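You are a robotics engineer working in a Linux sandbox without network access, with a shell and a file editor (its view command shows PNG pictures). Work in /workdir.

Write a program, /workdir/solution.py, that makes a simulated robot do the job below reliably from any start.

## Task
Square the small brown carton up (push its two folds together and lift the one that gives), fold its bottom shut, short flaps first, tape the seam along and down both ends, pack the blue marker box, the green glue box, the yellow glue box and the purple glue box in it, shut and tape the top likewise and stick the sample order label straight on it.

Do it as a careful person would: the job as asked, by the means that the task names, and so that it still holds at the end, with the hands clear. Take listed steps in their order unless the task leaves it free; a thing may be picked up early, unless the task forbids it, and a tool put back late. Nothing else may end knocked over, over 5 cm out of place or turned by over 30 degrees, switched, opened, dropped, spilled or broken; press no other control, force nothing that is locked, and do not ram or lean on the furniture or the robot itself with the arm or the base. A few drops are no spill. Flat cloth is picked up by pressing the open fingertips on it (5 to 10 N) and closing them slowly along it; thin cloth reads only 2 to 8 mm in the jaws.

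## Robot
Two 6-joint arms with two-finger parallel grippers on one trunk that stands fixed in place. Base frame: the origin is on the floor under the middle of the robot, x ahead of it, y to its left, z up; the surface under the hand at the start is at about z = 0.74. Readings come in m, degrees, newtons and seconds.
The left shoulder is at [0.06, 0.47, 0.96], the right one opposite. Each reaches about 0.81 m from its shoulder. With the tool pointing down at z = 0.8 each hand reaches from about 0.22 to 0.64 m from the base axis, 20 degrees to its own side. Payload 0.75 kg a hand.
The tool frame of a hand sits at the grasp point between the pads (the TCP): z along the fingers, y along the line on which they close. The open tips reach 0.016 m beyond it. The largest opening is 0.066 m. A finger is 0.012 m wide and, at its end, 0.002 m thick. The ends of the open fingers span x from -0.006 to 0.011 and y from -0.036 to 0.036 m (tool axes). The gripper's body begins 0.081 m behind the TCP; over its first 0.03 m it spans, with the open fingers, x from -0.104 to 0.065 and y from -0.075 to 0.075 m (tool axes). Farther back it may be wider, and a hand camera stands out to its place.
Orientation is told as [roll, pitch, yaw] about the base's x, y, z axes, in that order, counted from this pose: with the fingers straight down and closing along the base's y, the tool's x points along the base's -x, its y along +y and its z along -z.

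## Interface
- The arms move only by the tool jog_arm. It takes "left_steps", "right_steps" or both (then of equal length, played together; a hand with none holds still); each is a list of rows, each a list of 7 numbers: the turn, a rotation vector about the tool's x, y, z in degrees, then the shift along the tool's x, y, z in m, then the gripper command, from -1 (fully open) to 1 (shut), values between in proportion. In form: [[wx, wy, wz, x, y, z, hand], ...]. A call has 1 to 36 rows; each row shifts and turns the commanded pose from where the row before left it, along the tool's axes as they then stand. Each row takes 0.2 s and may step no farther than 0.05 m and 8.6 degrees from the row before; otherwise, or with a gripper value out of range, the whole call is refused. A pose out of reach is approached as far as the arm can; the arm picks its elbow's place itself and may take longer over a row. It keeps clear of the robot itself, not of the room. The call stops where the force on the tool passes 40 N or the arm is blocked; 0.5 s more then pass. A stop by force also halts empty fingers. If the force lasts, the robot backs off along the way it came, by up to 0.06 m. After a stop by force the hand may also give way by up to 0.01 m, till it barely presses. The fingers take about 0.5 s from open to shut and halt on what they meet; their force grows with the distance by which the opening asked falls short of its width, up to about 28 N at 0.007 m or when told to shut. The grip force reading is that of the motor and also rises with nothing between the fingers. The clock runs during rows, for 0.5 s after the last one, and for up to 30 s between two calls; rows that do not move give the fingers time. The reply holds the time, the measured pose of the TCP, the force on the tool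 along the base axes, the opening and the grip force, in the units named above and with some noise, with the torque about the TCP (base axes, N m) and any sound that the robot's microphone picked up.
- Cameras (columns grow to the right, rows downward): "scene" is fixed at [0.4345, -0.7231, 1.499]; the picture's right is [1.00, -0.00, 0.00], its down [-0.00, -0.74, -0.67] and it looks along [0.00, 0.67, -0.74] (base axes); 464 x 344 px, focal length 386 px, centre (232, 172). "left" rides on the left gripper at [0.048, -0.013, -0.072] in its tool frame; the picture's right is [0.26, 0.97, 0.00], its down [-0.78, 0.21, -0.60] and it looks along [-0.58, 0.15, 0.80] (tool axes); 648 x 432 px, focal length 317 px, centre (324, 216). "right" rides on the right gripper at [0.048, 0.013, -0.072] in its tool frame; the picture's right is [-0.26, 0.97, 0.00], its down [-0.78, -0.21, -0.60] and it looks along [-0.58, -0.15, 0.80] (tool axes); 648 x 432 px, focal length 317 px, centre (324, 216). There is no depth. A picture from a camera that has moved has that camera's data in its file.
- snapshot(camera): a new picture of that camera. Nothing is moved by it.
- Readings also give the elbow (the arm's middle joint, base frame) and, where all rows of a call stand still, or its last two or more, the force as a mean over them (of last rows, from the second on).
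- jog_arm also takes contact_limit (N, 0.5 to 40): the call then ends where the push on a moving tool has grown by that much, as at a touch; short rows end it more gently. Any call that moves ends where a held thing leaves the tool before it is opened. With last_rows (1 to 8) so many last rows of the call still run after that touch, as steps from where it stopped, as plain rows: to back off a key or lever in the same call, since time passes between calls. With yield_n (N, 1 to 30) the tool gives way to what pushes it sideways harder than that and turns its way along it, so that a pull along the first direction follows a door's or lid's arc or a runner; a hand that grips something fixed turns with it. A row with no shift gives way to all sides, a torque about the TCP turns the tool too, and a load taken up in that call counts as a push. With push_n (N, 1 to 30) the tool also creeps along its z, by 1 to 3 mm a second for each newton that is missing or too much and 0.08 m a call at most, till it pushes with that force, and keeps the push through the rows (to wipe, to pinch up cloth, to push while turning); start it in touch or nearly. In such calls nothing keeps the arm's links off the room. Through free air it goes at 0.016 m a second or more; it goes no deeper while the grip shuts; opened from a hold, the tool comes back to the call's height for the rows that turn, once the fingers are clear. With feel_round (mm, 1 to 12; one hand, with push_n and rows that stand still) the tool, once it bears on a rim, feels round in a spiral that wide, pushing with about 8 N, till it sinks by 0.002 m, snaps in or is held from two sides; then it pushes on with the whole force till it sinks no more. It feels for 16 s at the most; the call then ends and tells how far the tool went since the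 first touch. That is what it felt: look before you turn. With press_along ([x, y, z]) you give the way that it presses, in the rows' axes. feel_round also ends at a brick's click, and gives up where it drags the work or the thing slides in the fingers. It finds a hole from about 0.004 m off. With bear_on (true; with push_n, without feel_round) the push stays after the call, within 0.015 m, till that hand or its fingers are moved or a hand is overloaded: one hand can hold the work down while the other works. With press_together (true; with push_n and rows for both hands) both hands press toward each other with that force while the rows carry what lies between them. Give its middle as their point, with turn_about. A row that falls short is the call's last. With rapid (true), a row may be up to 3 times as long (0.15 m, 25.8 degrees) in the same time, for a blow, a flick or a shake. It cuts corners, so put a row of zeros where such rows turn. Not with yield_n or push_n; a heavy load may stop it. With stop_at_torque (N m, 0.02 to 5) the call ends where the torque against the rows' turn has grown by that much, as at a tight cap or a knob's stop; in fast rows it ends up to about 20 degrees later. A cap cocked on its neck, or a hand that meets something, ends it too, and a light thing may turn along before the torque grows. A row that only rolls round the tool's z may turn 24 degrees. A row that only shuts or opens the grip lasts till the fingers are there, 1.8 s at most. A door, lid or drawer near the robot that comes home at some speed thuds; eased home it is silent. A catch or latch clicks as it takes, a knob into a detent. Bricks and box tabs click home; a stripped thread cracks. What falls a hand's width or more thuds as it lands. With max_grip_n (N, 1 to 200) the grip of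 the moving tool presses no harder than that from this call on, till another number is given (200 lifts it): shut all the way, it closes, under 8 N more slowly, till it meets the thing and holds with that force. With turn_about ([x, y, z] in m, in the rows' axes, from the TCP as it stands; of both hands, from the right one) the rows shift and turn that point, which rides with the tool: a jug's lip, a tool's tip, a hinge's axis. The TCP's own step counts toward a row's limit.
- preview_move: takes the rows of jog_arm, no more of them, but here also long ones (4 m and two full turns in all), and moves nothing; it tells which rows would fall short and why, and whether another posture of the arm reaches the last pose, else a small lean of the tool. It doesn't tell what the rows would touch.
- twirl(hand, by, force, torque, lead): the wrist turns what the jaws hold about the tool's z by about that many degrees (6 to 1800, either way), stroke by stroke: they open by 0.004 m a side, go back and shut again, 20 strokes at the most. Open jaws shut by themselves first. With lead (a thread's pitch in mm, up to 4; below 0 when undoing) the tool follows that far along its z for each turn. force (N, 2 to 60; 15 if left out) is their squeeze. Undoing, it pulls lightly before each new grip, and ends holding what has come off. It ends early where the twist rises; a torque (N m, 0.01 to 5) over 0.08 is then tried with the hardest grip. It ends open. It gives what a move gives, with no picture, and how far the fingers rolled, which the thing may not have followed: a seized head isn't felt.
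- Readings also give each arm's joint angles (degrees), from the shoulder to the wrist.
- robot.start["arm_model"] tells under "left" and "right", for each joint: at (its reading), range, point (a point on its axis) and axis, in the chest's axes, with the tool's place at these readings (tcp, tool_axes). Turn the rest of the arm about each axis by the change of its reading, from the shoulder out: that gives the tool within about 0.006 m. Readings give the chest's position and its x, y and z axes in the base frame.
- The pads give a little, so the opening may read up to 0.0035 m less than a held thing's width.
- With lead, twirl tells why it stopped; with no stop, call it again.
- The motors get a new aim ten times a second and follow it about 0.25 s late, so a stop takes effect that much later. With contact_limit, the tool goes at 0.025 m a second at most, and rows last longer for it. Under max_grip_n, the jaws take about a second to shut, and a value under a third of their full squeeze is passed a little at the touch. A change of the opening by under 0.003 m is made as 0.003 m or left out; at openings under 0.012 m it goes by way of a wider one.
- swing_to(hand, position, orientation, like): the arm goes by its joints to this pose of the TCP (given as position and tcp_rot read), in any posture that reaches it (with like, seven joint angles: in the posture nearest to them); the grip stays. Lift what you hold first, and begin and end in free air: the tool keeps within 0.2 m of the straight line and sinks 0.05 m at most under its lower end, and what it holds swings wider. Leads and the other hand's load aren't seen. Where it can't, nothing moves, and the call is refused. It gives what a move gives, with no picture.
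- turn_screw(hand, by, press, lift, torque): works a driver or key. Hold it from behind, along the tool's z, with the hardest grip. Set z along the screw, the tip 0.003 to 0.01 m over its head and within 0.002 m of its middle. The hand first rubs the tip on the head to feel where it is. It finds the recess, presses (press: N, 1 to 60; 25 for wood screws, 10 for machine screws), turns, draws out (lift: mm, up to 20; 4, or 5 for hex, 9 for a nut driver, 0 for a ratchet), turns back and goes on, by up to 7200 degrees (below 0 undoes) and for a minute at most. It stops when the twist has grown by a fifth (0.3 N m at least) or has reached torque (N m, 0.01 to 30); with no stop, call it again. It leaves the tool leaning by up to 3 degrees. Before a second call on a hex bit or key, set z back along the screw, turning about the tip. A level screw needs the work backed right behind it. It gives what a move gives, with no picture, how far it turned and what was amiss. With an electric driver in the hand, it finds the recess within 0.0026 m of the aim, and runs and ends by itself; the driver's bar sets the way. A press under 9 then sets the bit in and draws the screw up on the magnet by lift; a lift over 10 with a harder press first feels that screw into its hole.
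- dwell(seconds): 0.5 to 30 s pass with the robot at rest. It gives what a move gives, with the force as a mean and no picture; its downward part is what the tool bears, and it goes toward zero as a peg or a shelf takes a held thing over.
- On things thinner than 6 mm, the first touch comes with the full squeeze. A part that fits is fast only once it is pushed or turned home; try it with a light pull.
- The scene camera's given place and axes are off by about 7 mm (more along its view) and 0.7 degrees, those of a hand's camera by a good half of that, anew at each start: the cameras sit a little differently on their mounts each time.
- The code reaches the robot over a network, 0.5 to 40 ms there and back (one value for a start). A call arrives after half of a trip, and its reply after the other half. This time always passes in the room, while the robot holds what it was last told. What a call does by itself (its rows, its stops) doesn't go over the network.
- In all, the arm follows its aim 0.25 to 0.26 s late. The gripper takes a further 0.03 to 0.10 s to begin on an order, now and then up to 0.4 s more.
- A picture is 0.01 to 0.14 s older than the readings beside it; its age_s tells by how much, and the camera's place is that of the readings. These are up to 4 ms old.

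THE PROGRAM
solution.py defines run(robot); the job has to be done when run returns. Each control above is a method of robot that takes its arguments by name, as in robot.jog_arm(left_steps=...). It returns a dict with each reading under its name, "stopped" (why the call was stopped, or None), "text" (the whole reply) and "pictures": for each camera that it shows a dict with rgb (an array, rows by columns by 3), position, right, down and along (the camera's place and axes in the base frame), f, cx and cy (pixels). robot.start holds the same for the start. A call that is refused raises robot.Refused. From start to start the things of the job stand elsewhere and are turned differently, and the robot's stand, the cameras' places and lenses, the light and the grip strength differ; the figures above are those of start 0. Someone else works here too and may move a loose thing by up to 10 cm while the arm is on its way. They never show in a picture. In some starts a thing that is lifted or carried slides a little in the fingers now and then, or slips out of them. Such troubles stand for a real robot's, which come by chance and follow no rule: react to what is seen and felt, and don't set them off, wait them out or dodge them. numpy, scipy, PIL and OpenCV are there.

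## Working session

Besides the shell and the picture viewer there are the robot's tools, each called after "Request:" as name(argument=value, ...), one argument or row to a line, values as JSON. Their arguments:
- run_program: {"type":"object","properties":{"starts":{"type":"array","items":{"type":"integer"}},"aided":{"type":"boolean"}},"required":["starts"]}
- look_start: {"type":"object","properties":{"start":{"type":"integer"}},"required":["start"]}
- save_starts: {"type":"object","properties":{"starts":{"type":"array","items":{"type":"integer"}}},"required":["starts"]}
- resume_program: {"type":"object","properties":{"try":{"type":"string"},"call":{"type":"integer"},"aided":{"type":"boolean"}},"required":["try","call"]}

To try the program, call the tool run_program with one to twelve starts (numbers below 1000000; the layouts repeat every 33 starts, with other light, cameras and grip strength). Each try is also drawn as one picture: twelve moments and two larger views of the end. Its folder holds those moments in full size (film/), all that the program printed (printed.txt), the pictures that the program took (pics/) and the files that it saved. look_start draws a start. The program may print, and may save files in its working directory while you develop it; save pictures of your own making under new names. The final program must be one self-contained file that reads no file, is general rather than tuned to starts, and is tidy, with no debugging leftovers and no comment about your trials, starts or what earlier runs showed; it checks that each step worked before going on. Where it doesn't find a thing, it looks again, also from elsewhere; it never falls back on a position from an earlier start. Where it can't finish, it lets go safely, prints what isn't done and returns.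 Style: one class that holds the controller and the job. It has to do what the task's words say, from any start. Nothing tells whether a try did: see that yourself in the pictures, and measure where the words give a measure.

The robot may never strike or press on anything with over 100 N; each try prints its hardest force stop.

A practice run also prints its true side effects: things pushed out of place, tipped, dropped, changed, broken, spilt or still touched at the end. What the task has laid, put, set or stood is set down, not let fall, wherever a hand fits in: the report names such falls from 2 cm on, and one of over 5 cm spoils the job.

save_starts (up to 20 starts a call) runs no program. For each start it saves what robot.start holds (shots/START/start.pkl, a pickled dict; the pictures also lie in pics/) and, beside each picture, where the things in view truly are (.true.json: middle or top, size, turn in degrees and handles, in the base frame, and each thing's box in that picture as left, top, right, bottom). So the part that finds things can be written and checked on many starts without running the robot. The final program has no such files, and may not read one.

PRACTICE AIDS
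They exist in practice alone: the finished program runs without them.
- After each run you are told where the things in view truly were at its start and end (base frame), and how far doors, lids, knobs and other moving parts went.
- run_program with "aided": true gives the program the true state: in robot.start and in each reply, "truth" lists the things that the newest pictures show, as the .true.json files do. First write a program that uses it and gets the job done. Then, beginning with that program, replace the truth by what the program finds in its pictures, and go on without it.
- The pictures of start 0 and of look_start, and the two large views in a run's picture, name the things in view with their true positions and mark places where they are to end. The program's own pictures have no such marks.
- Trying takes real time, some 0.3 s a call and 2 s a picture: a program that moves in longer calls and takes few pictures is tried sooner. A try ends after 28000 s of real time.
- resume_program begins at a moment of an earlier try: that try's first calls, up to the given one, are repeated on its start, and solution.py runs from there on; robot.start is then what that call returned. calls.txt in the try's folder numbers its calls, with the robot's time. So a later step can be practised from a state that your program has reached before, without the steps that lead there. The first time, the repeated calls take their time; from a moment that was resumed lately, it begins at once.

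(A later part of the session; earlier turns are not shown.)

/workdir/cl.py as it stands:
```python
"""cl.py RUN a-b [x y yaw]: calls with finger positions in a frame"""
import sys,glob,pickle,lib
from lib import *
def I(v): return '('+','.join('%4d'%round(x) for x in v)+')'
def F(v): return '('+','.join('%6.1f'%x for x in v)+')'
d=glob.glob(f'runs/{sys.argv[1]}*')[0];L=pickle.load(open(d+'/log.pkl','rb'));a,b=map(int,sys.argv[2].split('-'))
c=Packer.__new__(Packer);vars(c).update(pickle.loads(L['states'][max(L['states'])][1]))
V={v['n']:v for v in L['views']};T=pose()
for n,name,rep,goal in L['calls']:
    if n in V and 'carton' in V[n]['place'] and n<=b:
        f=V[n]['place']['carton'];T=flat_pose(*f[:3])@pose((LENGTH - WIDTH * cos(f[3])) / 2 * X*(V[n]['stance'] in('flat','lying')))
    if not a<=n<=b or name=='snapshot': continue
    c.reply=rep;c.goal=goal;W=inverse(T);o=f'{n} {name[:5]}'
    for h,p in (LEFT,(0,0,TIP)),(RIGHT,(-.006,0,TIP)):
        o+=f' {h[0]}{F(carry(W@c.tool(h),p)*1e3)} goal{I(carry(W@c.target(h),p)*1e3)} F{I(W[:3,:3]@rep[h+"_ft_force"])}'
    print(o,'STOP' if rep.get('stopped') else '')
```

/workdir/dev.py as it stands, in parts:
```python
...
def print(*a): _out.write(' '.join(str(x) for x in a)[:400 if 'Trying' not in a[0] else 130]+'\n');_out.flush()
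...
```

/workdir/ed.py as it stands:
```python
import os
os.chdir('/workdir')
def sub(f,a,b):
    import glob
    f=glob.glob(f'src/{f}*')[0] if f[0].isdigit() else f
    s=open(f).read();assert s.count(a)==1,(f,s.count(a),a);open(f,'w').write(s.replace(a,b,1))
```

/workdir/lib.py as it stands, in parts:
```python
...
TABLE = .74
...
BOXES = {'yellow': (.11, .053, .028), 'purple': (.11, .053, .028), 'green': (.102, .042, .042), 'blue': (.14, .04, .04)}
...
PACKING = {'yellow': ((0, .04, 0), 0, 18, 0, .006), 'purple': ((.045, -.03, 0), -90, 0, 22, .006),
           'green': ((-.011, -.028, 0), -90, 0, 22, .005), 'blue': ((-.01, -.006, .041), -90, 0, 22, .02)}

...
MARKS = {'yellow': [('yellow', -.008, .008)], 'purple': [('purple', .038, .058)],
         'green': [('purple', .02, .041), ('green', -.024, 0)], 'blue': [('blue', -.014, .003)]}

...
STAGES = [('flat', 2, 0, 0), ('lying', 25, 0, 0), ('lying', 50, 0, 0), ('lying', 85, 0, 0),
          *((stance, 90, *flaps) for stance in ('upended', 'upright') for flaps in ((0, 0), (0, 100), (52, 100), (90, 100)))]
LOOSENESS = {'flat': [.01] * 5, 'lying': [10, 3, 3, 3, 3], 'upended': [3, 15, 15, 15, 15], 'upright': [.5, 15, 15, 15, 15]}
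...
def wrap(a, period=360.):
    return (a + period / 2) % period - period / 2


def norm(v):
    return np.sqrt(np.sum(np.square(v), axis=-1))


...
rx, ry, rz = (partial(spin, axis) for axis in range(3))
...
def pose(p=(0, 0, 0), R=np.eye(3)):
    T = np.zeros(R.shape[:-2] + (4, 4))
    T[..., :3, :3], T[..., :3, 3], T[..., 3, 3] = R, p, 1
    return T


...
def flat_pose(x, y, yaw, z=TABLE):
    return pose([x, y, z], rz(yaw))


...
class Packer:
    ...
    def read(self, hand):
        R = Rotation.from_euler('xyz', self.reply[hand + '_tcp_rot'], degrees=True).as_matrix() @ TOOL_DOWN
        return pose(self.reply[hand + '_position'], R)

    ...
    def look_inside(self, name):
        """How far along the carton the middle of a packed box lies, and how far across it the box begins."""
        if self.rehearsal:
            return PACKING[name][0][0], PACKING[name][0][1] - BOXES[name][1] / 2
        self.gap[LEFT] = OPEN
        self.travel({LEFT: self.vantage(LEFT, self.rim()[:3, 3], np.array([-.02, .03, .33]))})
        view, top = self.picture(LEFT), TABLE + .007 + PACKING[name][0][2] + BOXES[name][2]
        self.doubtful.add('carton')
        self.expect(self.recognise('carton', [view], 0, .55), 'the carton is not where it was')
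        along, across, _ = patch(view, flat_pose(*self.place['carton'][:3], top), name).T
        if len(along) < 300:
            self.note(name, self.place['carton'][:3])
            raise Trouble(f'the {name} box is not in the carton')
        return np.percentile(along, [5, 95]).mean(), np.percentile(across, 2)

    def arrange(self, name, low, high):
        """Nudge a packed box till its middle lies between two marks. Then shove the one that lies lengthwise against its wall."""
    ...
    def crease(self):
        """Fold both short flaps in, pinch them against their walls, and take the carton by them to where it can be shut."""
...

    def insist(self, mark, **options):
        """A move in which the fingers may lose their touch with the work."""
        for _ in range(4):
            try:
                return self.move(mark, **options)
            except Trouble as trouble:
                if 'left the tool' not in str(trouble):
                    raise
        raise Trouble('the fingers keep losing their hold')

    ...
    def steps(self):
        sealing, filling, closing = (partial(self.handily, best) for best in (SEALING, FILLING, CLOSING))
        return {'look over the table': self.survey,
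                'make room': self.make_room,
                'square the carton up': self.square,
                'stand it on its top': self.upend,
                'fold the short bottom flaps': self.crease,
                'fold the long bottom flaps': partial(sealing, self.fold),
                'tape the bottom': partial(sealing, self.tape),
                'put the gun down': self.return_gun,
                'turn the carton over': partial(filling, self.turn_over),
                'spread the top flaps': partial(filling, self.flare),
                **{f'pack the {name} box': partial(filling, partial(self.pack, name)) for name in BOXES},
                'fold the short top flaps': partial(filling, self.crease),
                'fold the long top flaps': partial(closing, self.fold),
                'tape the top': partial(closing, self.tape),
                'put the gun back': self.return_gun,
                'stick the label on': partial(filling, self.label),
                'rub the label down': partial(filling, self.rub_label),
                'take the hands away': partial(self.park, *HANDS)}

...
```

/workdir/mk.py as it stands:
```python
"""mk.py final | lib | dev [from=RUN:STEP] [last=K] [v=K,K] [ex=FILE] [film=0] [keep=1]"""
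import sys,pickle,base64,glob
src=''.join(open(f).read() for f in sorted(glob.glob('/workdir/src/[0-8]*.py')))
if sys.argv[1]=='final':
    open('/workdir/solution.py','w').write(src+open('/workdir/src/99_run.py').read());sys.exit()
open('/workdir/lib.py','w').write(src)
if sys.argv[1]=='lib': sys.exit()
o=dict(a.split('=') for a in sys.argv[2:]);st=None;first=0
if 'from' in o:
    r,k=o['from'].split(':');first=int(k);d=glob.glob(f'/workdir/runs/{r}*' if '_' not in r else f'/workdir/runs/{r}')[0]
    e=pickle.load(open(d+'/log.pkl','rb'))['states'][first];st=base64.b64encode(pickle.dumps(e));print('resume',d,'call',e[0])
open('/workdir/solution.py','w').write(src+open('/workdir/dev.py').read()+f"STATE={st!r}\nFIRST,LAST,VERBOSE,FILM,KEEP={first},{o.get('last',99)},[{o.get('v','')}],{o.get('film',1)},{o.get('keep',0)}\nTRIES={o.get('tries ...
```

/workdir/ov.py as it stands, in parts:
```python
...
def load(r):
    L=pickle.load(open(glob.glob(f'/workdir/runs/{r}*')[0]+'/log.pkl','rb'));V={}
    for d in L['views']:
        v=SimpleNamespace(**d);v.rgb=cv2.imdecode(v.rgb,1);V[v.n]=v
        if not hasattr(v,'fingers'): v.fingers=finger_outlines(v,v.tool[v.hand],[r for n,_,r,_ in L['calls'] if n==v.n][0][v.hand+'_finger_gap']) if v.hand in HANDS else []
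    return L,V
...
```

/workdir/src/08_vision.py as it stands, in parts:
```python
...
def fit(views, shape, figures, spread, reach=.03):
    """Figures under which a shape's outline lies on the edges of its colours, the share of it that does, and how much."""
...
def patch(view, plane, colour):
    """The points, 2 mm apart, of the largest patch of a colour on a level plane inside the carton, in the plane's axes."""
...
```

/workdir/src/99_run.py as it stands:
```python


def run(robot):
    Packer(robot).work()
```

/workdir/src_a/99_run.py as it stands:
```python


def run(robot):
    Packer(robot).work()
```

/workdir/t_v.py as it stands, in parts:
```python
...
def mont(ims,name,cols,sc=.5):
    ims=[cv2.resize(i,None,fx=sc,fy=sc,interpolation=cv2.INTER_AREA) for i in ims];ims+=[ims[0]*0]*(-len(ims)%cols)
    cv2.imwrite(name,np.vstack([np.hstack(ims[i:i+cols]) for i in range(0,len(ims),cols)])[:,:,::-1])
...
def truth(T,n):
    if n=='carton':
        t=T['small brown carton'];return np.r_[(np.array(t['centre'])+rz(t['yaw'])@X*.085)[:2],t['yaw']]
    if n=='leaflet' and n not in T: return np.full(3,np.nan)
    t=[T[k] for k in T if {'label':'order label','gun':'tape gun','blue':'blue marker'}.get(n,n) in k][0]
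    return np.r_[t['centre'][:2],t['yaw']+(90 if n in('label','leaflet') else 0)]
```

```bash
cd /workdir && python3 cl.py 132_start329 427-433 | cut -c1-200; python3 cl.py 132_start329 444-452 | cut -c1-200; python3 - <<'E'
from ov import *
L,V=load('132_start329')
mont([V[n].rgb for n in (423,439,440,460)],'/workdir/v/a.png',2,1.)
for n in (423,439,460,481,555):
    T=V[n].truth
    print(n,[(k[19:],t.get('now')) for k,t in T.items() if 'flap' in k and ('left' in k or 'right' in k)],[(k[:1],np.round(t['centre'],3).tolist(),t['yaw'],t['tilt']) for k,t in T.items() if 'box' in k])
for n,_,r,_ in L['calls']:
    if 428<=n<=433 or 445<=n<=452: print(n,r['left_finger_gap'],r['right_finger_gap'])
E
grep -h "inside b" runs/13[12]_*/out.txt runs/128_*/out.txt | cut -c1-120
```

```text
428 jog_a l(-100.1, -20.9,  92.5) goal(-104, -20,  77) F(  -3,   3,  21) r( 109.5,  32.7,  88.0) goal( 104,  31,  79) F(   1,  -1,   6) 
429 jog_a l(-100.2, -20.9,  92.5) goal(-104, -20,  77) F(  -3,   4,  22) r( 109.6,  32.6,  87.5) goal( 104,  31,  79) F(   0,   0,   6) 
430 jog_a l(-100.4, -21.0,  92.5) goal(-104, -20,  77) F(  -3,   4,  22) r( 109.6,  32.6,  86.6) goal( 104,  31,  79) F(   1,   3,   6) 
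431 jog_a l(-104.8, -19.6, 113.4) goal(-105, -20, 112) F(  -1,   1,  -2) r( 109.4,  32.6,  86.3) goal( 104,  31,  79) F(   2,   2,   6) 
432 jog_a l(-106.0, -20.0, 151.3) goal(-105, -20, 152) F(   0,   0,  -4) r( 109.3,  32.5,  85.6) goal( 104,  31,  79) F(   1,   2,   5) 
433 jog_a l(-106.2, -19.2, 190.1) goal(-105, -20, 192) F(   0,   1,  -3) r( 109.2,  32.4,  85.1) goal( 104,  31,  79) F(   0,   2,   4) 
445 jog_a l(-100.0, -19.7,  92.1) goal(-105, -20,  77) F(  -2,   4,  23) r( 105.7,  30.5,  85.3) goal( 105,  31,  79) F(  -1,  -1,   4) 
446 jog_a l(-117.0, -26.2, 101.4) goal(-120, -20,  77) F(   0,   0,  18) r( 121.7,  29.3,  79.0) goal( 120,  30,  80) F(   4,   9,   0) 
447 dwell l(-117.2, -26.3, 101.4) goal(-120, -20,  77) F(   0,   0,  18) r( 121.6,  29.3,  79.1) goal( 120,  30,  80) F(   2,   9,   0) 
448 jog_a l(-117.8, -26.1, 101.8) goal(-120, -20,  79) F(  -5,   1,   8) r( 121.2,  29.2,  81.0) goal( 121,  30,  82) F(   0,   0,  -1) 
449 jog_a l(-110.8, -33.5, 101.1) goal(-103, -20,  77) F( -26,   8,  25) r( 129.9,  23.4,  81.5) goal( 102,  31,  79) F(   6,  -8,  -2) 
450 jog_a l(-185.1, -20.1, 129.9) goal(-184, -20, 129) F(   5,  -4,  -1) r( 185.7,  27.5, 128.2) goal( 184,  30, 132) F(   5,  11,  -1) 
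451 jog_a l(-185.3, -20.0, 130.0) goal(-184, -20, 129) F(   5,  -3,  -1) r( 185.7,  27.5, 128.6) goal( 184,  30, 132) F(   5,  10,  -1) 
452 jog_a l(-185.6, -19.9, 130.1) goal(-184, -20, 129) F(   4,  -3,  -1) r( 185.8,  27.4, 128.9) goal( 184,  30, 132) F(   5,   9,  -1) 
423 [('right top flap', -20.7), ('left top flap', -20.2), ('right bottom flap', 91.4)] [('b', [0.358, 0.027, 0.806], -115.0, 0), ('g', [0.351, 0.008, 0.765], -113.0, 0), ('y', [0.402, 0.08, 0.763], 155.0, 1), ('p', [0.394, -0.011, 0.761], -113.0, 0)]
439 [('right top flap', 56.2), ('left top flap', 67.2), ('right bottom flap', 90.0)] [('b', [0.36, 0.026, 0.806], -115.0, 0), ('g', [0.352, 0.007, 0.765], -113.0, 0), ('y', [0.402, 0.08, 0.761], 156.0, 0), ('p', [0.396, -0.012, 0.761], -113.0, 0)]
460 [('right top flap', 57.4), ('left top flap', 103.2), ('right bottom flap', 89.9), ('left bottom flap', 89.9)] [('b', [0.37, 0.012, 0.806], -113.0, 0), ('g', [0.37, -0.01, 0.765], -111.0, 0), ('y', [0.412, 0.066, 0.761], 157.0, 0), ('p', [0.415, -0.028, 0.761], -111.0, 3)]
481 [('right top flap', 57.4), ('left top flap', 105.3), ('right bottom flap', 89.9), ('left bottom flap', 89.9)] [('b', [0.406, -0.002, 0.806], -114.0, 0), ('g', [0.406, -0.026, 0.765], -111.0, 0), ('y', [0.439, 0.054, 0.761], 156.0, 0), ('p', [0.451, -0.044, 0.761], -111.0, 5)]
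555 [('right top flap', 58.7), ('left top flap', 105.5), ('right bottom flap', 89.7), ('left bottom flap', 89.7)] [('b', [0.377, 0.006, 0.805], -113.0, 0), ('g', [0.378, -0.018, 0.764], -110.0, 0), ('y', [0.402, 0.066, 0.76], 158.0, 3), ('p', [0.424, -0.035, 0.761], -110.0, 3)]
428 0.0646 0.0657
429 0.065 0.0655
430 0.065 0.0655
431 0.0658 0.0655
432 0.0658 0.0657
433 0.0658 0.0657
445 0.065 0.0658
446 0.0 0.0061
447 0.0 0.0061
448 0.0 0.0061
449 0.0624 0.066
450 0.0658 0.066
451 0.0658 0.066
452 0.0658 0.066
  inside b=-2,-72 y(-3,58,21,0,0) p(30,-29,21,-89,6) g(-20,-28,27,-90,6) b(-1,-4,66,88,6)
  inside b=-11,-84 y(0,59,21,0,0) p(34,-29,21,-89,0) g(-13,-27,25,-89,0) b(-10,-13,66,-90,0)
  inside b=-13,-76 y(0,59,21,0,0) p(34,-27,21,-89,0) g(-14,-27,25,-89,0) b(-14,-10,66,-90,0)
  inside b=-9,-76 y(0,58,22,0,0) p(33,-29,21,-89,0) g(-15,-29,25,-89,0) b(-10,-10,66,-89,0)
  inside b=-11,-84 y(4,58,24,0,3) p(34,-29,22,-89,0) g(-13,-29,25,-89,0) b(-8,-11,66,-90,0)
  inside b=-10,-84 y(-2,58,21,0,0) p(29,-27,21,-89,6) g(-20,-28,27,-89,6) b(-9,-14,67,-90,6)
  inside b=-13,-74 y(-5,58,24,0,2) p(35,-29,22,-88,0) g(-13,-29,25,-88,0) b(-12,-7,66,-90,0)
  inside b=-11,-76 y(-4,58,24,0,3) p(34,-26,22,-89,0) g(-13,-25,25,-89,0) b(-10,-10,66,-90,0)
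  inside b=-9,-76 y(-2,58,21,0,0) p(34,-28,21,-89,0) g(-14,-28,25,-89,0) b(-10,-10,66,-90,0)
  inside b=-14,-74 y(3,58,23,0,1) p(34,-28,21,-88,0) g(-13,-29,25,-88,0) b(-15,-9,66,-90,0)
  inside b=-13,-74 y(0,58,22,0,0) p(34,-29,21,-89,2) g(-15,-28,25,-89,0) b(-12,-11,66,-90,0)
  inside b=-7,-76 y(3,58,21,0,0) p(34,-26,21,-88,0) g(-13,-29,25,-88,0) b(-7,-8,66,-89,0)
  inside b=-11,-76 y(3,58,22,0,0) p(35,-30,21,-89,0) g(-13,-26,25,-89,0) b(-9,-10,66,-89,0)
  inside b=-9,-84 y(2,58,21,0,0) p(36,-29,21,89,0) g(-11,-26,25,89,0) b(-7,-11,66,-89,0)
  inside b=-9,-74 y(0,58,21,0,0) p(34,-27,21,-89,0) g(-13,-27,25,-89,0) b(-11,-9,66,-89,0)
  inside b=-9,-84 y(3,59,23,0,2) p(34,-28,21,-88,0) g(-14,-29,25,-88,0) b(-9,-12,66,-90,0)
  inside b=-13,-84 y(2,58,24,0,3) p(34,-29,21,-88,0) g(-13,-30,25,-88,0) b(-12,-11,66,-89,0)
  inside b=-11,-72 y(1,58,21,0,0) p(33,-28,21,-88,0) g(-14,-26,25,-88,0) b(-11,-6,66,-90,0)
  inside b=-11,-76 y(3,58,22,0,0) p(34,-29,21,-88,0) g(-13,-28,25,-88,0) b(-9,-10,66,-90,0)
  inside b=-7,-84 y(4,57,25,0,3) p(35,-29,22,-90,0) g(-13,-26,25,-90,0) b(-9,-12,66,89,0)
  inside b=-11,-76 y(-3,59,21,0,0) p(34,-29,21,-90,0) g(-14,-28,25,-90,0) b(-11,-10,66,-90,0)
  inside b=-8,-76 y(-4,59,21,0,0) p(26,-30,20,-90,6) g(-23,-25,27,-90,6) b(-7,-9,67,89,6)
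```

View /workdir/v/a.png

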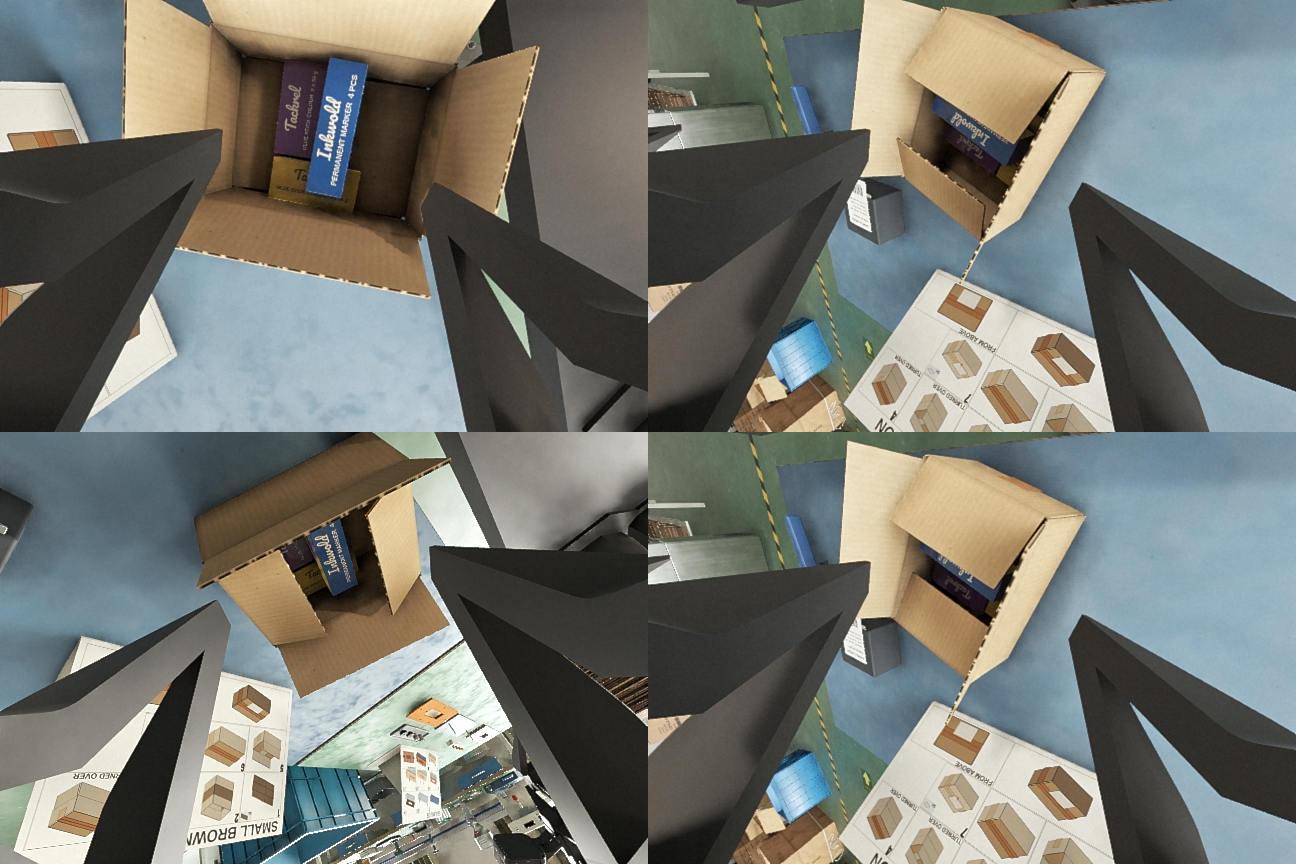

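```bash
cd /workdir && python3 - <<'E'
from ed import *
sub('00',"'blue': [('blue', -.014, .003)]","'blue': [('blue', -.01, .005)]")
sub('00',"((-.01, -.006, .041)","((-.005, -.006, .041)")
sub('80',"""                'fold the short top flaps': partial(filling, self.crease),
""","""                'fold the short top flaps': partial(filling, self.crease_top),
""")
sub('50','''    def insist(self''','''    def crease_top(self):
        """Fold the short top flaps in. If that has failed before, first see that the upper box lies clear of them."""
        if self.tries and not self.rehearsal:
            self.arrange(*MARKS['blue'][0])
        self.crease()

    def insist(self''')
E
python3 mk.py dev from=132_start329:14 last=15 v=14 tries=4
```

```text
resume /workdir/runs/132_start329 call 424
```

Request:
resume_program(
  try="132_start329",
  call=424,
  aided=true,
)

```text
start 329: the program ran to its end; ended at 866 s after 64 calls; force stops 0; side effects: none; picture: runs/133_start329/film.png
truly, at the start (base frame, m): small brown carton middle [0.465, 0.05, 0.742], turned -123.0 degrees; blue marker box middle [0.56, 0.259, 0.76], turned 176.0 degrees; small brown carton inside top [0.427, 0.074, 0.828], turned -123.0 degrees; green glue box middle [0.536, 0.349, 0.761], turned 33.0 degrees; yellow glue box middle [0.324, 0.27, 0.754], turned -43.0 degrees; purple glue box middle [0.405, 0.47, 0.754], turned 44.0 degrees; sample order label middle [0.561, -0.294, 0.815], turned -91.0 degrees; small brown carton back bottom flap middle [0.294, -0.042, 0.752], turned to 0.0 degrees (shut 90.0, open 0.0); small brown carton back wall middle [0.373, -0.093, 0.752], turned to 178.0 degrees (shut 90.0, open 0.0); small brown carton front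 bottom flap middle [0.386, 0.1, 0.742], turned to 0.0 degrees (shut 90.0, open 0.0); small brown carton left bottom flap middle [0.408, 0.128, 0.749], turned to 0.0 degrees (shut 90.0, open 0.0); small brown carton back top flap middle [0.451, -0.144, 0.752], turned to 0.0 degrees (shut 90.0, open 0.0); small brown carton left wall middle [0.484, 0.079, 0.749], turned to 2.0 degrees (shut 90.0, open 0.0); small brown carton front top flap middle [0.543, -0.001, 0.742], turned to 0.0 degrees (shut 90.0, open 0.0); small brown carton left top flap middle [0.559, 0.03, 0.749], turned to 0.0 degrees (shut 90.0, open 0.0); label feeder middle [0.587, -0.295, 0.777], turned -91.0 degrees
truly, at the end (base frame, m): small brown carton middle [0.342, -0.052, 0.792], turned 155.0 degrees; blue marker box middle [0.359, 0.026, 0.806], turned -115.0 degrees; yellow glue box middle [0.402, 0.08, 0.761], turned 155.0 degrees; purple glue box middle [0.395, -0.011, 0.761], turned -113.0 degrees; sample order label middle [0.561, -0.294, 0.815], turned -91.0 degrees; small brown carton back top flap middle [0.414, 0.122, 0.884], turned to -19.6 degrees (shut 90.0, open 0.0); blue tape gun middle [0.482, -0.49, 0.769], turned 17.0 degrees; small brown carton front top flap middle [0.336, -0.066, 0.884], turned to -20.0 degrees (shut 90.0, open 0.0); label feeder middle [0.587, -0.295, 0.777], turned -91.0 degrees; small brown carton right top flap middle [0.297, 0.065, 0.863], turned to 56.2 degrees (shut 90.0, open 0.0)
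truly, parts that move: small brown carton back bottom flap turns from 90 (shut) to 0 (open) degrees: 0 at the start, -0.4 to 90.6 on the way, 90.2 at the end; small brown carton back wall turns from 90 (shut) to 0 (open) degrees: 178 at the start, 46.8 to 178 on the way, 92.3 at the end; small brown carton front bottom flap turns from 90 (shut) to 0 (open) degrees: 0 at the start, -1.3 to 90.6 on the way, 90.2 at the end; small brown carton left bottom flap turns from 90 (shut) to 0 (open) degrees: 0 at the start, 0 to 172 on the way, 90 at the end; small brown carton back top flap turns from 90 (shut) to 0 (open) degrees: 0 at the start, -39.7 to 2.2 on the way, -19.6 at the end; small brown carton left wall turns from 90 (shut) to 0 (open) degrees: 2 at the start, 2 to 133.2 on the way, 87.7 at the end; small brown carton front top flap turns from 90 (shut) to 0 (open) degrees: 0 at the start, -40.3 to 2.9 on the way, -20 at the end; small brown carton left top flap turns from 90 (shut) to 0 (open) degrees: 0 at the start, -40.4 to 112.9 on the way, 66.8 at the end
```

```bash
cd /workdir && cat runs/133_start329/out.txt | cut -c1-170 | head -60
```

```text
== 14 fold the short top flaps n424 t791
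  do action [0, 18] [0, 0]
  conf 427 carton (0,1,-1) 59 7
[429]  L(278,51,848) e(3,-3,15) F(-1,1,20) g65| R(487,4,842) e(5,0,9) F(2,1,6) g66| B(342,-52,792) y156 t90 BB90 BT-20 FB90 FT-20 LB90 LT110 LW88 
Trying to fold the short top flaps: a short flap is not folded in
[433]  L(274,55,870) e(-1,1,2) F(0,0,-1) g66| B(342,-52,792) y156 t90 BB90 BT-20 FB90 FT-20 LB90 LT112 LW88 RT76 
[435]  L(274,54,907) e(-1,0,-1) F(0,0,-3) g66| B(342,-52,792) y156 t90 BB90 BT-20 FB90 FT-20 LB90 LT112 LW88 RT56 
[437]  L(273,54,946) e(-1,0,-2) F(1,0,-3) g66| B(342,-52,792) y156 t90 BB90 BT-20 FB90 FT-20 LB90 LT113 LW88 RT56 
[439]  R(480,-2,863) e(1,-1,-3) F(8,10,-1) g66| B(342,-52,792) y155 t90 BB90 BT-20 FB90 FT-20 LB90 LT85 LW88 RT56 
[441]  R(480,-3,901) e(1,-2,-6) F(-2,-1,-4) g66| B(342,-52,792) y155 t90 BB90 BT-20 FB90 FT-20 LB90 LT67 LW88 RT56 
[443]  R(481,-2,949) e(2,-1,2) F(-9,-9,-3) g66| B(342,-52,792) y155 t90 BB90 BT-20 FB90 FT-20 LB90 LT67 LW88 RT56 
  see 447 carton  (379,29,-25,92,-16,-22,-15,-16) moved(1,0,0) err(4,1,0) 0.78 255 0.78 255 upright 11
  see 450 carton NOT (379,29,-25,92,-16,-22,-15,-16) moved(0,0,0) err(4,1,0) 0.53 71
  inside b=9000,9000 y(2,59,21,0,0) p(35,-27,21,-88,0) g(-13,-28,25,-88,0) b(-14,-9,66,-90,0)
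Trying to fold the short top flaps: the carton is not where it was
[454]  L(377,77,1121) e(0,0,1) F(-7,6,-5) g66| B(342,-52,792) y155 t90 BB90 BT-20 FB90 FT-20 LT67 LW88 RB90 RT56 
[456]  L(376,77,1161) e(-1,1,0) F(-7,6,-6) g66| B(342,-52,792) y155 t90 BB90 BT-20 FB90 FT-20 LB90 LT67 LW88 RT56 
[457]  L(376,77,1161) e(-1,1,0) F(-7,6,-6) g66| B(342,-52,792) y155 t90 BB90 BT-20 FB90 FT-20 LB90 LT67 LW88 RT56 
  see 461 carton  (379,29,-25,92,-17,-20,-15,-15) moved(0,0,0) err(4,1,0) 0.80 262 0.80 257 upright 11
  see 464 carton NOT (379,29,-25,92,-17,-20,-15,-15) moved(0,0,0) err(4,1,0) 0.55 72
  inside b=9000,9000 y(2,59,21,0,0) p(35,-27,21,-88,0) g(-13,-28,25,-88,0) b(-14,-9,66,-90,0)
Trying to fold the short top flaps: the carton is not where it was
[468]  L(376,77,1121) e(-1,0,0) F(-8,7,-5) g66| B(342,-52,792) y155 t90 BB90 BT-20 FB90 FT-20 LT67 LW88 RB90 RT56 
[470]  L(377,77,1159) e(0,1,-1) F(-7,6,-6) g66| B(342,-52,792) y155 t90 BB90 BT-20 FB90 FT-20 LB90 LT67 LW88 RT56 
[471]  L(377,77,1159) e(0,1,-1) F(-7,6,-6) g66| B(342,-52,792) y155 t90 BB90 BT-20 FB90 FT-20 LB90 LT67 LW88 RT56 
  see 475 carton  (379,29,-25,92,-17,-20,-15,-15) moved(0,0,0) err(4,1,0) 0.80 267 0.79 265 upright 11
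  see 478 carton NOT (379,29,-25,92,-17,-20,-15,-15) moved(0,0,0) err(4,1,0) 0.54 72
  inside b=9000,9000 y(2,59,21,0,0) p(35,-27,21,-88,0) g(-13,-28,25,-88,0) b(-14,-9,66,-90,0)
Trying to fold the short top flaps: the carton is not where it was
[482]  L(375,78,1120) e(-2,1,0) F(-8,6,-5) g66| B(342,-52,792) y155 t90 BB90 BT-20 FB90 FT-20 LT67 LW88 RB90 RT56 
[484]  L(377,78,1161) e(0,1,0) F(-6,5,-5) g66| B(342,-52,792) y155 t90 BB90 BT-20 FB90 FT-20 LB90 LT67 LW88 RT56 
[485]  L(377,78,1161) e(0,1,0) F(-6,5,-5) g66| B(342,-52,792) y155 t90 BB90 BT-20 FB90 FT-20 LB90 LT67 LW88 RT56 
[486] end B(342,-52,792) y155 t90 BB90 BT-20 FB90 FT-20 LB90 LT67 LW88 RT56 
Not done: fold the short top flaps; fold the long top flaps; tape the top; put the gun back; stick the label on; rub the label down; take the hands away
time 865.8 calls 488
```

```bash
cd /workdir && python3 - <<'E'
from ed import *
sub('00',"for flaps in ((0, 0), (0, 100), (52, 100), (90, 100)))]","for flaps in ((0, 0), (0, 60), (0, 100), (52, 100), (90, 100)))]")
E
python3 mk.py dev from=132_start329:14 last=15 tries=4
```

```text
resume /workdir/runs/132_start329 call 424
```

Request:
resume_program(
  try="132_start329",
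  call=424,
  aided=true,
)

```text
start 329: the program ran to its end; ended at 967 s after 95 calls; force stops 0; side effects: none; picture: runs/134_start329/film.png
truly, at the start (base frame, m): small brown carton middle [0.465, 0.05, 0.742], turned -123.0 degrees; blue marker box middle [0.56, 0.259, 0.76], turned 176.0 degrees; small brown carton inside top [0.427, 0.074, 0.828], turned -123.0 degrees; green glue box middle [0.536, 0.349, 0.761], turned 33.0 degrees; yellow glue box middle [0.324, 0.27, 0.754], turned -43.0 degrees; purple glue box middle [0.405, 0.47, 0.754], turned 44.0 degrees; sample order label middle [0.561, -0.294, 0.815], turned -91.0 degrees; small brown carton back bottom flap middle [0.294, -0.042, 0.752], turned to 0.0 degrees (shut 90.0, open 0.0); small brown carton back wall middle [0.373, -0.093, 0.752], turned to 178.0 degrees (shut 90.0, open 0.0); small brown carton front bottom flap middle [0.386, 0.1, 0.742], turned to 0.0 degrees (shut 90.0, open 0.0); small brown carton left bottom flap middle [0.408, 0.128, 0.749], turned to 0.0 degrees (shut 90.0, open 0.0); small brown carton back top flap middle [0.451, -0.144, 0.752], turned to 0.0 degrees (shut 90.0, open 0.0); small brown carton left wall middle [0.484, 0.079, 0.749], turned to 2.0 degrees (shut 90.0, open 0.0); small brown carton front top flap middle [0.543, -0.001, 0.742], turned to 0.0 degrees (shut 90.0, open 0.0); small brown carton left top flap middle [0.559, 0.03, 0.749], turned to 0.0 degrees (shut 90.0, open 0.0); label feeder middle [0.587, -0.295, 0.777], turned -91.0 degrees
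truly, at the end (base frame, m): small brown carton middle [0.317, -0.046, 0.792], turned 150.0 degrees; blue marker box middle [0.354, 0.023, 0.806], turned -118.0 degrees; green glue box middle [0.333, 0.012, 0.765], turned -118.0 degrees; yellow glue box middle [0.392, 0.078, 0.761], turned 149.0 degrees; purple glue box middle [0.384, -0.016, 0.761], turned -119.0 degrees; sample order label middle [0.561, -0.294, 0.815], turned -91.0 degrees; small brown carton back top flap middle [0.407, 0.119, 0.884], turned to -19.5 degrees (shut 90.0, open 0.0); blue tape gun middle [0.482, -0.49, 0.769], turned 17.0 degrees; small brown carton front top flap middle [0.31, -0.059, 0.884], turned to -19.9 degrees (shut 90.0, open 0.0); label feeder middle [0.587, -0.295, 0.777], turned -91.0 degrees
truly, parts that move: small brown carton back bottom flap turns from 90 (shut) to 0 (open) degrees: 0 at the start, 0 to 90.3 on the way, 90 at the end; small brown carton back wall turns from 90 (shut) to 0 (open) degrees: 178 at the start, 92.2 to 178 on the way, 92.2 at the end; small brown carton front bottom flap turns from 90 (shut) to 0 (open) degrees: 0 at the start, 0 to 90.3 on the way, 90.1 at the end; small brown carton left bottom flap turns from 90 (shut) to 0 (open) degrees: 0 at the start, 0 to 90.1 on the way, 89.7 at the end; small brown carton back top flap turns from 90 (shut) to 0 (open) degrees: 0 at the start, -19.6 to 0 on the way, -19.5 at the end; small brown carton left wall turns from 90 (shut) to 0 (open) degrees: 2 at the start, 2 to 87.8 on the way, 87.8 at the end; small brown carton front top flap turns from 90 (shut) to 0 (open) degrees: 0 at the start, -20 to 0 on the way, -19.9 at the end; small brown carton left top flap turns from 90 (shut) to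 0 (open) degrees: 0 at the start, -20.2 to 137.3 on the way, 83.4 at the end
```

```bash
cd /workdir && cat runs/134_start329/out.txt | cut -c1-170 | head -60
```

```text
== 14 fold the short top flaps n424 t791
  do action [0, 18] [0, 0]
  conf 427 carton (0,1,-1) 58 9
Trying to fold the short top flaps: a short flap is not folded in
  see 440 carton NOT (378,29,-24,91,-17,-25,-19,-22) moved(0,0,0) err(3,2,0) 0.71 239 0.71 238 upright 13
  see 444 carton  (380,29,-25,92,-19,-23,-19,0) moved(1,0,0) err(5,1,-1) 0.72 514 0.67 475 upright 13
  inside b=-20,-70 y(3,59,21,0,0) p(34,-28,21,-89,0) g(-13,-28,25,-89,0) b(-14,-8,66,89,0)
  do nudge [12, 180] [0]
  inside b=3,-78 y(3,59,21,0,0) p(40,-28,21,-88,0) g(-13,-29,25,-88,0) b(1,-8,66,-88,0)
  do action [0, 18] [0, 0]
  conf 457 carton (-1,0,0) 39 34
Trying to fold the short top flaps: something is in the way of a short flap
  see 474 carton  (361,31,-28,91,-20,100,-16,100) moved(4,-3,-1) err(5,1,0) 0.93 336
  inside b=2,-76 y(3,59,21,0,0) p(42,-28,21,-88,0) g(-13,-29,25,-88,0) b(1,-8,66,-87,0)
  do action [0, 22] [0, 0]
  conf 480 carton (2,-1,0) 66 10
Trying to fold the short top flaps: something is in the way of a short flap
  see 497 carton  (362,30,-30,91,-20,100,-18,100) moved(3,-2,-2) err(5,0,-1) 0.96 343
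  inside b=0,-76 y(4,58,21,0,0) p(44,-27,21,-88,0) g(-13,-29,25,-88,0) b(-1,-9,66,-88,0)
  do action [0, 22] [0, 0]
  conf 503 carton (2,-1,0) 64 7
Trying to fold the short top flaps: something is in the way of a short flap
[517] end B(317,-46,792) y150 t90 BB90 BT-20 FT-20 LB90 LT83 LW88 RB90 RT106 
Not done: fold the short top flaps; fold the long top flaps; tape the top; put the gun back; stick the label on; rub the label down; take the hands away
time 967.1 calls 519
```

```bash
cd /workdir && grep -n "def patch" -A22 src/08_vision.py; cat > t_in5.py <<'E'
from ov import *
import dev_true
E
cat > t_in5.py <<'E'
from ov import *
import re
def tp(T):
    P={k[19:]:t for k,t in T.items() if k.startswith('small brown carton')};t=P['']
    return np.array(t['centre']),t['yaw']
R={}
for d in sorted(glob.glob('runs/128_*')+glob.glob('runs/13[12]_*')):
    L,V=load(d[5:]);T={}
    for n in sorted(V):
        v=V[n];T.update(v.truth)
        if v.hand!=LEFT or not 10<=v.step<=13 or v.held[LEFT]: continue
        c=v.place['carton']
        if norm(v.pose[:2,3]-c[:2])>.06 or v.pose[2,3]<1.1: continue
        f=fit([v],partial(carton_shape,'upright'),c,np.array([.03,.03,15]+LOOSENESS['upright'])).figures
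        o,yaw=tp(T);W=np.array(T['small brown carton back wall']['centre']) if 0 else None
        yaw=wrap(yaw,180);mid=o+rz(yaw)@[0,.08675,0]+rz(yaw)@X*.003*0
        for b in BOXES:
            t=[t for k,t in v.truth.items() if k.startswith(b) and 'box' in k]
            if not t or norm(np.array(t[0]['centre'])[:2]-mid[:2])>.09: continue
            top=TABLE+.007+PACKING[b][0][2]+BOXES[b][2]
            a=patch(v,flat_pose(*f[:3],top),b).T[0]
            if len(a)<300: continue
            x=((np.array(t[0]['centre'])-mid)@rz(yaw))[0];half=BOXES[b][0 if b=='yellow' else 1]/2
            R.setdefault((b,v.step),[]).append([np.percentile(a,[5,95]).mean()-x,np.percentile(a,95)-.9*half-x,np.percentile(a,98)-half-x])
for k,e in sorted(R.items()):
    e=np.array(e)*1e3;print(k,len(e),'mean',e.mean(0).round(1),'sd',e.std(0).round(1),'min',e.min(0).round(),'max',e.max(0).round())
E
python3 mk.py lib; python3 t_in5.py
```

```text
164:def patch(view, plane, colour):
165-    """The points, 2 mm apart, of the largest patch of a colour on a level plane inside the carton, in the plane's axes."""
166-    points = np.mgrid[-.118:.119:.002, -.086:.087:.002, 0:1].T[0]
167-    rgb = np.log(sample(cv2.GaussianBlur(view.rgb, (0, 0), 1), project(view, carry(plane, points))) + 8.)
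168-    tint = rgb[..., ::2] - rgb[..., 1:2]
169-    nearest = norm(tint[..., None, :] - np.median(tint, axis=(0, 1)) - list(TINTS.values())).argmin(-1)
170-    seen = cv2.morphologyEx(cv2.medianBlur(np.uint8(nearest == list(TINTS).index(colour)), 3), cv2.MORPH_CLOSE, np.ones((7, 7)))
171-    count, labels = cv2.connectedComponents(seen)
172-    return max((points[labels == k] for k in range(1, count)), key=len, default=np.zeros((0, 3)))
173-
174-
175-def table_top(views):
176-    """A block over that part of the table which holds the things."""
177-    seen = overhead(views, 'table', TABLE) > .2
178-    x, y = GRID[:, 0, 0], GRID[0, :, 1]
179-    near = x[np.argmax(seen[:, np.abs(y + .02) < .57].mean(1) > .2)]
180-    across = y[seen[(x > near) & (x < .7)].mean(0) > .25]
181-    return block([near, across.min(initial=-.5), 0], [.8, across.max(initial=.4), 1])
('blue', 13) 22 mean [2.4 3.6 3.3] sd [1.3 1.4 1.5] min [-0.  1.  0.] max [5. 7. 5.]
('green', 12) 70 mean [3.7 5.2 4.5] sd [2.6 2.5 2.8] min [1. 2. 1.] max [21. 22. 22.]
('green', 13) 2 mean [-10.1 -23.  -24.1] sd [0.2 0.2 1.2] min [-10. -23. -25.] max [-10. -23. -23.]
('purple', 11) 22 mean [4.3 6.4 5.6] sd [1.2 1.1 1.1] min [2. 4. 4.] max [6. 8. 8.]
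('purple', 12) 70 mean [5.2 5.2 4.4] sd [2.9 2.8 2.8] min [1. 2. 1.] max [24. 23. 23.]
('purple', 13) 22 mean [8.9 3.7 2.5] sd [2.4 1.4 1.4] min [ 5.  0. -1.] max [15.  6.  6.]
('yellow', 10) 50 mean [6.5 9.3 7.7] sd [1.2 1.2 1.2] min [3. 7. 5.] max [ 9. 12. 10.]
('yellow', 11) 22 mean [6.3 8.9 7.1] sd [1.7 1.6 1.7] min [1. 4. 2.] max [ 9. 12. 10.]
('yellow', 12) 70 mean [5.1 7.6 5.3] sd [3.2 3.2 3. ] min [-0.  2.  1.] max [25. 28. 24.]
('yellow', 13) 22 mean [5.6 8.7 5.3] sd [3.7 2.  2.2] min [1. 5. 2.] max [13. 13. 11.]
```

```bash
cd /workdir && python3 - <<'E'
from ed import *
sub('00',"""'green': [('purple', .02, .041), ('green', -.024, 0)], 'blue': [('blue', -.01, .005)]}""",
"""'green': [('purple', .018, .038), ('green', -.024, 0)], 'blue': [('blue', -.011, .004), ('purple', .018, .037)]}""")
sub('40','''        """How far along the carton the middle of a packed box lies, and how far across it the box begins."""
''','''        """How far along the carton the middle of a packed box lies, going by its far edge, and how far across it the box begins."""
''')
sub('40',"""        return np.percentile(along, [5, 95]).mean(), np.percentile(across, 2)
""","""        return np.percentile(along, 98) - BOXES[name][0 if PACKING[name][2] else 1] / 2, np.percentile(across, 2)
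""")
sub('50','''        """Fold the short top flaps in. If that has failed before, first see that the upper box lies clear of them."""
        if self.tries and not self.rehearsal:
            self.arrange(*MARKS['blue'][0])
''','''        """Fold the short top flaps in. If that has failed before, first see that the boxes lie clear of them."""
        if self.tries % 2 and not self.rehearsal:
            for marks in MARKS['blue']:
                self.arrange(*marks)
''')
E
grep -n "look_inside" -A4 dry.py | head; python3 mk.py dev from=132_start329:14 last=15 tries=6
```

```text
40:    def look_inside(c,n):
41-        if not c.rehearsal: c.gap[LEFT]=OPEN;c.travel({LEFT:c.vantage(LEFT,c.rim()[:3,3],np.array([-.02,.03,.33]))})
42-        c.seen=getattr(c,'seen',0)+(not c.rehearsal)
43-        return .03 if c.seen>4 and n=='purple' else PACKING[n][0][0],.03 if c.seen>1 and not c.rehearsal else .0135
44-    def route(c,h,end,k):
resume /workdir/runs/132_start329 call 424
```

Request:
resume_program(
  try="132_start329",
  call=424,
  aided=true,
)

```text
start 329: the program ran to its end; ended at 968 s after 102 calls; force stops 0; side effects: none; picture: runs/135_start329/film.png
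truly, at the start (base frame, m): small brown carton middle [0.465, 0.05, 0.742], turned -123.0 degrees; blue marker box middle [0.56, 0.259, 0.76], turned 176.0 degrees; small brown carton inside top [0.427, 0.074, 0.828], turned -123.0 degrees; green glue box middle [0.536, 0.349, 0.761], turned 33.0 degrees; yellow glue box middle [0.324, 0.27, 0.754], turned -43.0 degrees; purple glue box middle [0.405, 0.47, 0.754], turned 44.0 degrees; sample order label middle [0.561, -0.294, 0.815], turned -91.0 degrees; small brown carton back bottom flap middle [0.294, -0.042, 0.752], turned to 0.0 degrees (shut 90.0, open 0.0); small brown carton back wall middle [0.373, -0.093, 0.752], turned to 178.0 degrees (shut 90.0, open 0.0); small brown carton front bottom flap middle [0.386, 0.1, 0.742], turned to 0.0 degrees (shut 90.0, open 0.0); small brown carton left bottom flap middle [0.408, 0.128, 0.749], turned to 0.0 degrees (shut 90.0, open 0.0); small brown carton back top flap middle [0.451, -0.144, 0.752], turned to 0.0 degrees (shut 90.0, open 0.0); small brown carton left wall middle [0.484, 0.079, 0.749], turned to 2.0 degrees (shut 90.0, open 0.0); small brown carton front top flap middle [0.543, -0.001, 0.742], turned to 0.0 degrees (shut 90.0, open 0.0); small brown carton left top flap middle [0.559, 0.03, 0.749], turned to 0.0 degrees (shut 90.0, open 0.0); label feeder middle [0.587, -0.295, 0.777], turned -91.0 degrees
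truly, at the end (base frame, m): small brown carton middle [0.298, -0.032, 0.792], turned 153.0 degrees; blue marker box middle [0.379, 0.016, 0.795], turned -113.0 degrees; small brown carton inside top [0.337, 0.045, 0.748], turned 153.0 degrees; green glue box middle [0.316, 0.025, 0.765], turned -115.0 degrees; yellow glue box middle [0.371, 0.094, 0.761], turned 153.0 degrees; purple glue box middle [0.368, -0.001, 0.761], turned -116.0 degrees; sample order label middle [0.561, -0.294, 0.815], turned -91.0 degrees; small brown carton back top flap middle [0.378, 0.138, 0.884], turned to -19.6 degrees (shut 90.0, open 0.0); blue tape gun middle [0.482, -0.49, 0.769], turned 17.0 degrees; label feeder middle [0.587, -0.295, 0.777], turned -91.0 degrees; small brown carton front top flap middle [0.291, -0.045, 0.884], turned to -19.9 degrees (shut 90.0, open 0.0); small brown carton back wall middle [0.371, 0.125, 0.792], turned to 92.2 degrees (shut 90.0, open 0.0)
truly, parts that move: small brown carton back bottom flap turns from 90 (shut) to 0 (open) degrees: 0 at the start, 0 to 90.3 on the way, 90.1 at the end; small brown carton back wall turns from 90 (shut) to 0 (open) degrees: 178 at the start, 92.2 to 178 on the way, 92.2 at the end; small brown carton front bottom flap turns from 90 (shut) to 0 (open) degrees: 0 at the start, 0 to 90.3 on the way, 90.1 at the end; small brown carton left bottom flap turns from 90 (shut) to 0 (open) degrees: 0 at the start, 0 to 90.1 on the way, 89.8 at the end; small brown carton back top flap turns from 90 (shut) to 0 (open) degrees: 0 at the start, -19.6 to 0 on the way, -19.6 at the end; small brown carton left wall turns from 90 (shut) to 0 (open) degrees: 2 at the start, 2 to 87.8 on the way, 87.8 at the end; small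 brown carton front top flap turns from 90 (shut) to 0 (open) degrees: 0 at the start, -20 to 0 on the way, -19.9 at the end; small brown carton left top flap turns from 90 (shut) to 0 (open) degrees: 0 at the start, -20.2 to 113.2 on the way, 67 at the end
```

```bash
cd /workdir && cat runs/135_start329/out.txt | cut -c1-170 | head -60
```

```text
== 14 fold the short top flaps n424 t791
  do action [0, 18] [0, 0]
  conf 427 carton (0,1,-1) 57 9
Trying to fold the short top flaps: a short flap is not folded in
  see 440 carton NOT (378,29,-24,91,-17,-25,-19,-22) moved(0,0,0) err(3,2,0) 0.72 237 0.72 237 upright 13
  see 444 carton  (380,29,-24,92,-19,-24,-18,0) moved(1,0,0) err(4,1,0) 0.73 519 0.67 464 upright 13
  inside b=-26,-68 y(3,59,21,0,0) p(35,-28,21,-88,0) g(-13,-28,25,-88,0) b(-14,-8,66,89,0)
  do nudge [12, 180] [0]
  see 454 carton NOT (388,18,-24,92,-21,-24,-24,8) moved(0,0,0) err(34,-14,3) 0.48 58
  inside b=9000,9000 y(3,59,21,0,0) p(43,-28,21,-88,0) g(-13,-28,25,-88,0) b(44,-7,55,-85,90)
Trying to fold the short top flaps: the carton is not where it was
  see 461 carton  (358,33,-27,90,9,60,-18,60) moved(-30,15,-3) err(4,1,0) 0.82 232 0.70 190 upright 13
  do action [0, 18] [0, 0]
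  conf 465 carton (0,0,0) 58 23
Trying to fold the short top flaps: something is in the way of a short flap
  see 482 carton  (358,38,-28,91,-12,100,-15,100) moved(1,5,-1) err(5,1,0) 0.88 309
  inside b=33,-72 y(3,58,21,0,0) p(45,-27,21,-88,0) g(-13,-28,25,-87,0) b(46,-7,55,-84,90)
Trying to fold the short top flaps: the arms cannot get at it
  see 493 carton  (358,38,-28,92,-20,100,-17,100) moved(1,-1,-1) err(4,1,0) 0.95 342
  do action [0, 22] [0, 0]
  conf 497 carton (0,0,0) 68 7
Trying to fold the short top flaps: something is in the way of a short flap
  see 514 carton  (338,48,-27,91,-20,100,-15,100) moved(-19,10,1) err(4,1,0) 0.86 237
  inside b=34,-72 y(11,59,21,0,0) p(51,-27,21,-89,0) g(-7,-28,25,-88,0) b(53,-7,55,-86,90)
Trying to fold the short top flaps: the arms cannot get at it
[523] end B(298,-32,792) y153 t90 BT-20 FB90 FT-20 LT67 LW88 RB90 RT105 
Not done: fold the short top flaps; fold the long top flaps; tape the top; put the gun back; stick the label on; rub the label down; take the hands away
time 968.3 calls 526
```

```bash
cd /workdir && python3 - <<'E'
from ed import *
sub('80',"partial(filling, self.crease_top)","partial(filling, self.crease)")
s=open('src/50_carton.py').read();a=s.index('    def crease_top');b=s.index('    def insist');open('src/50_carton.py','w').write(s[:a]+s[b:])
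E
python3 mk.py dev tries=8
```

```text
(no output)
```

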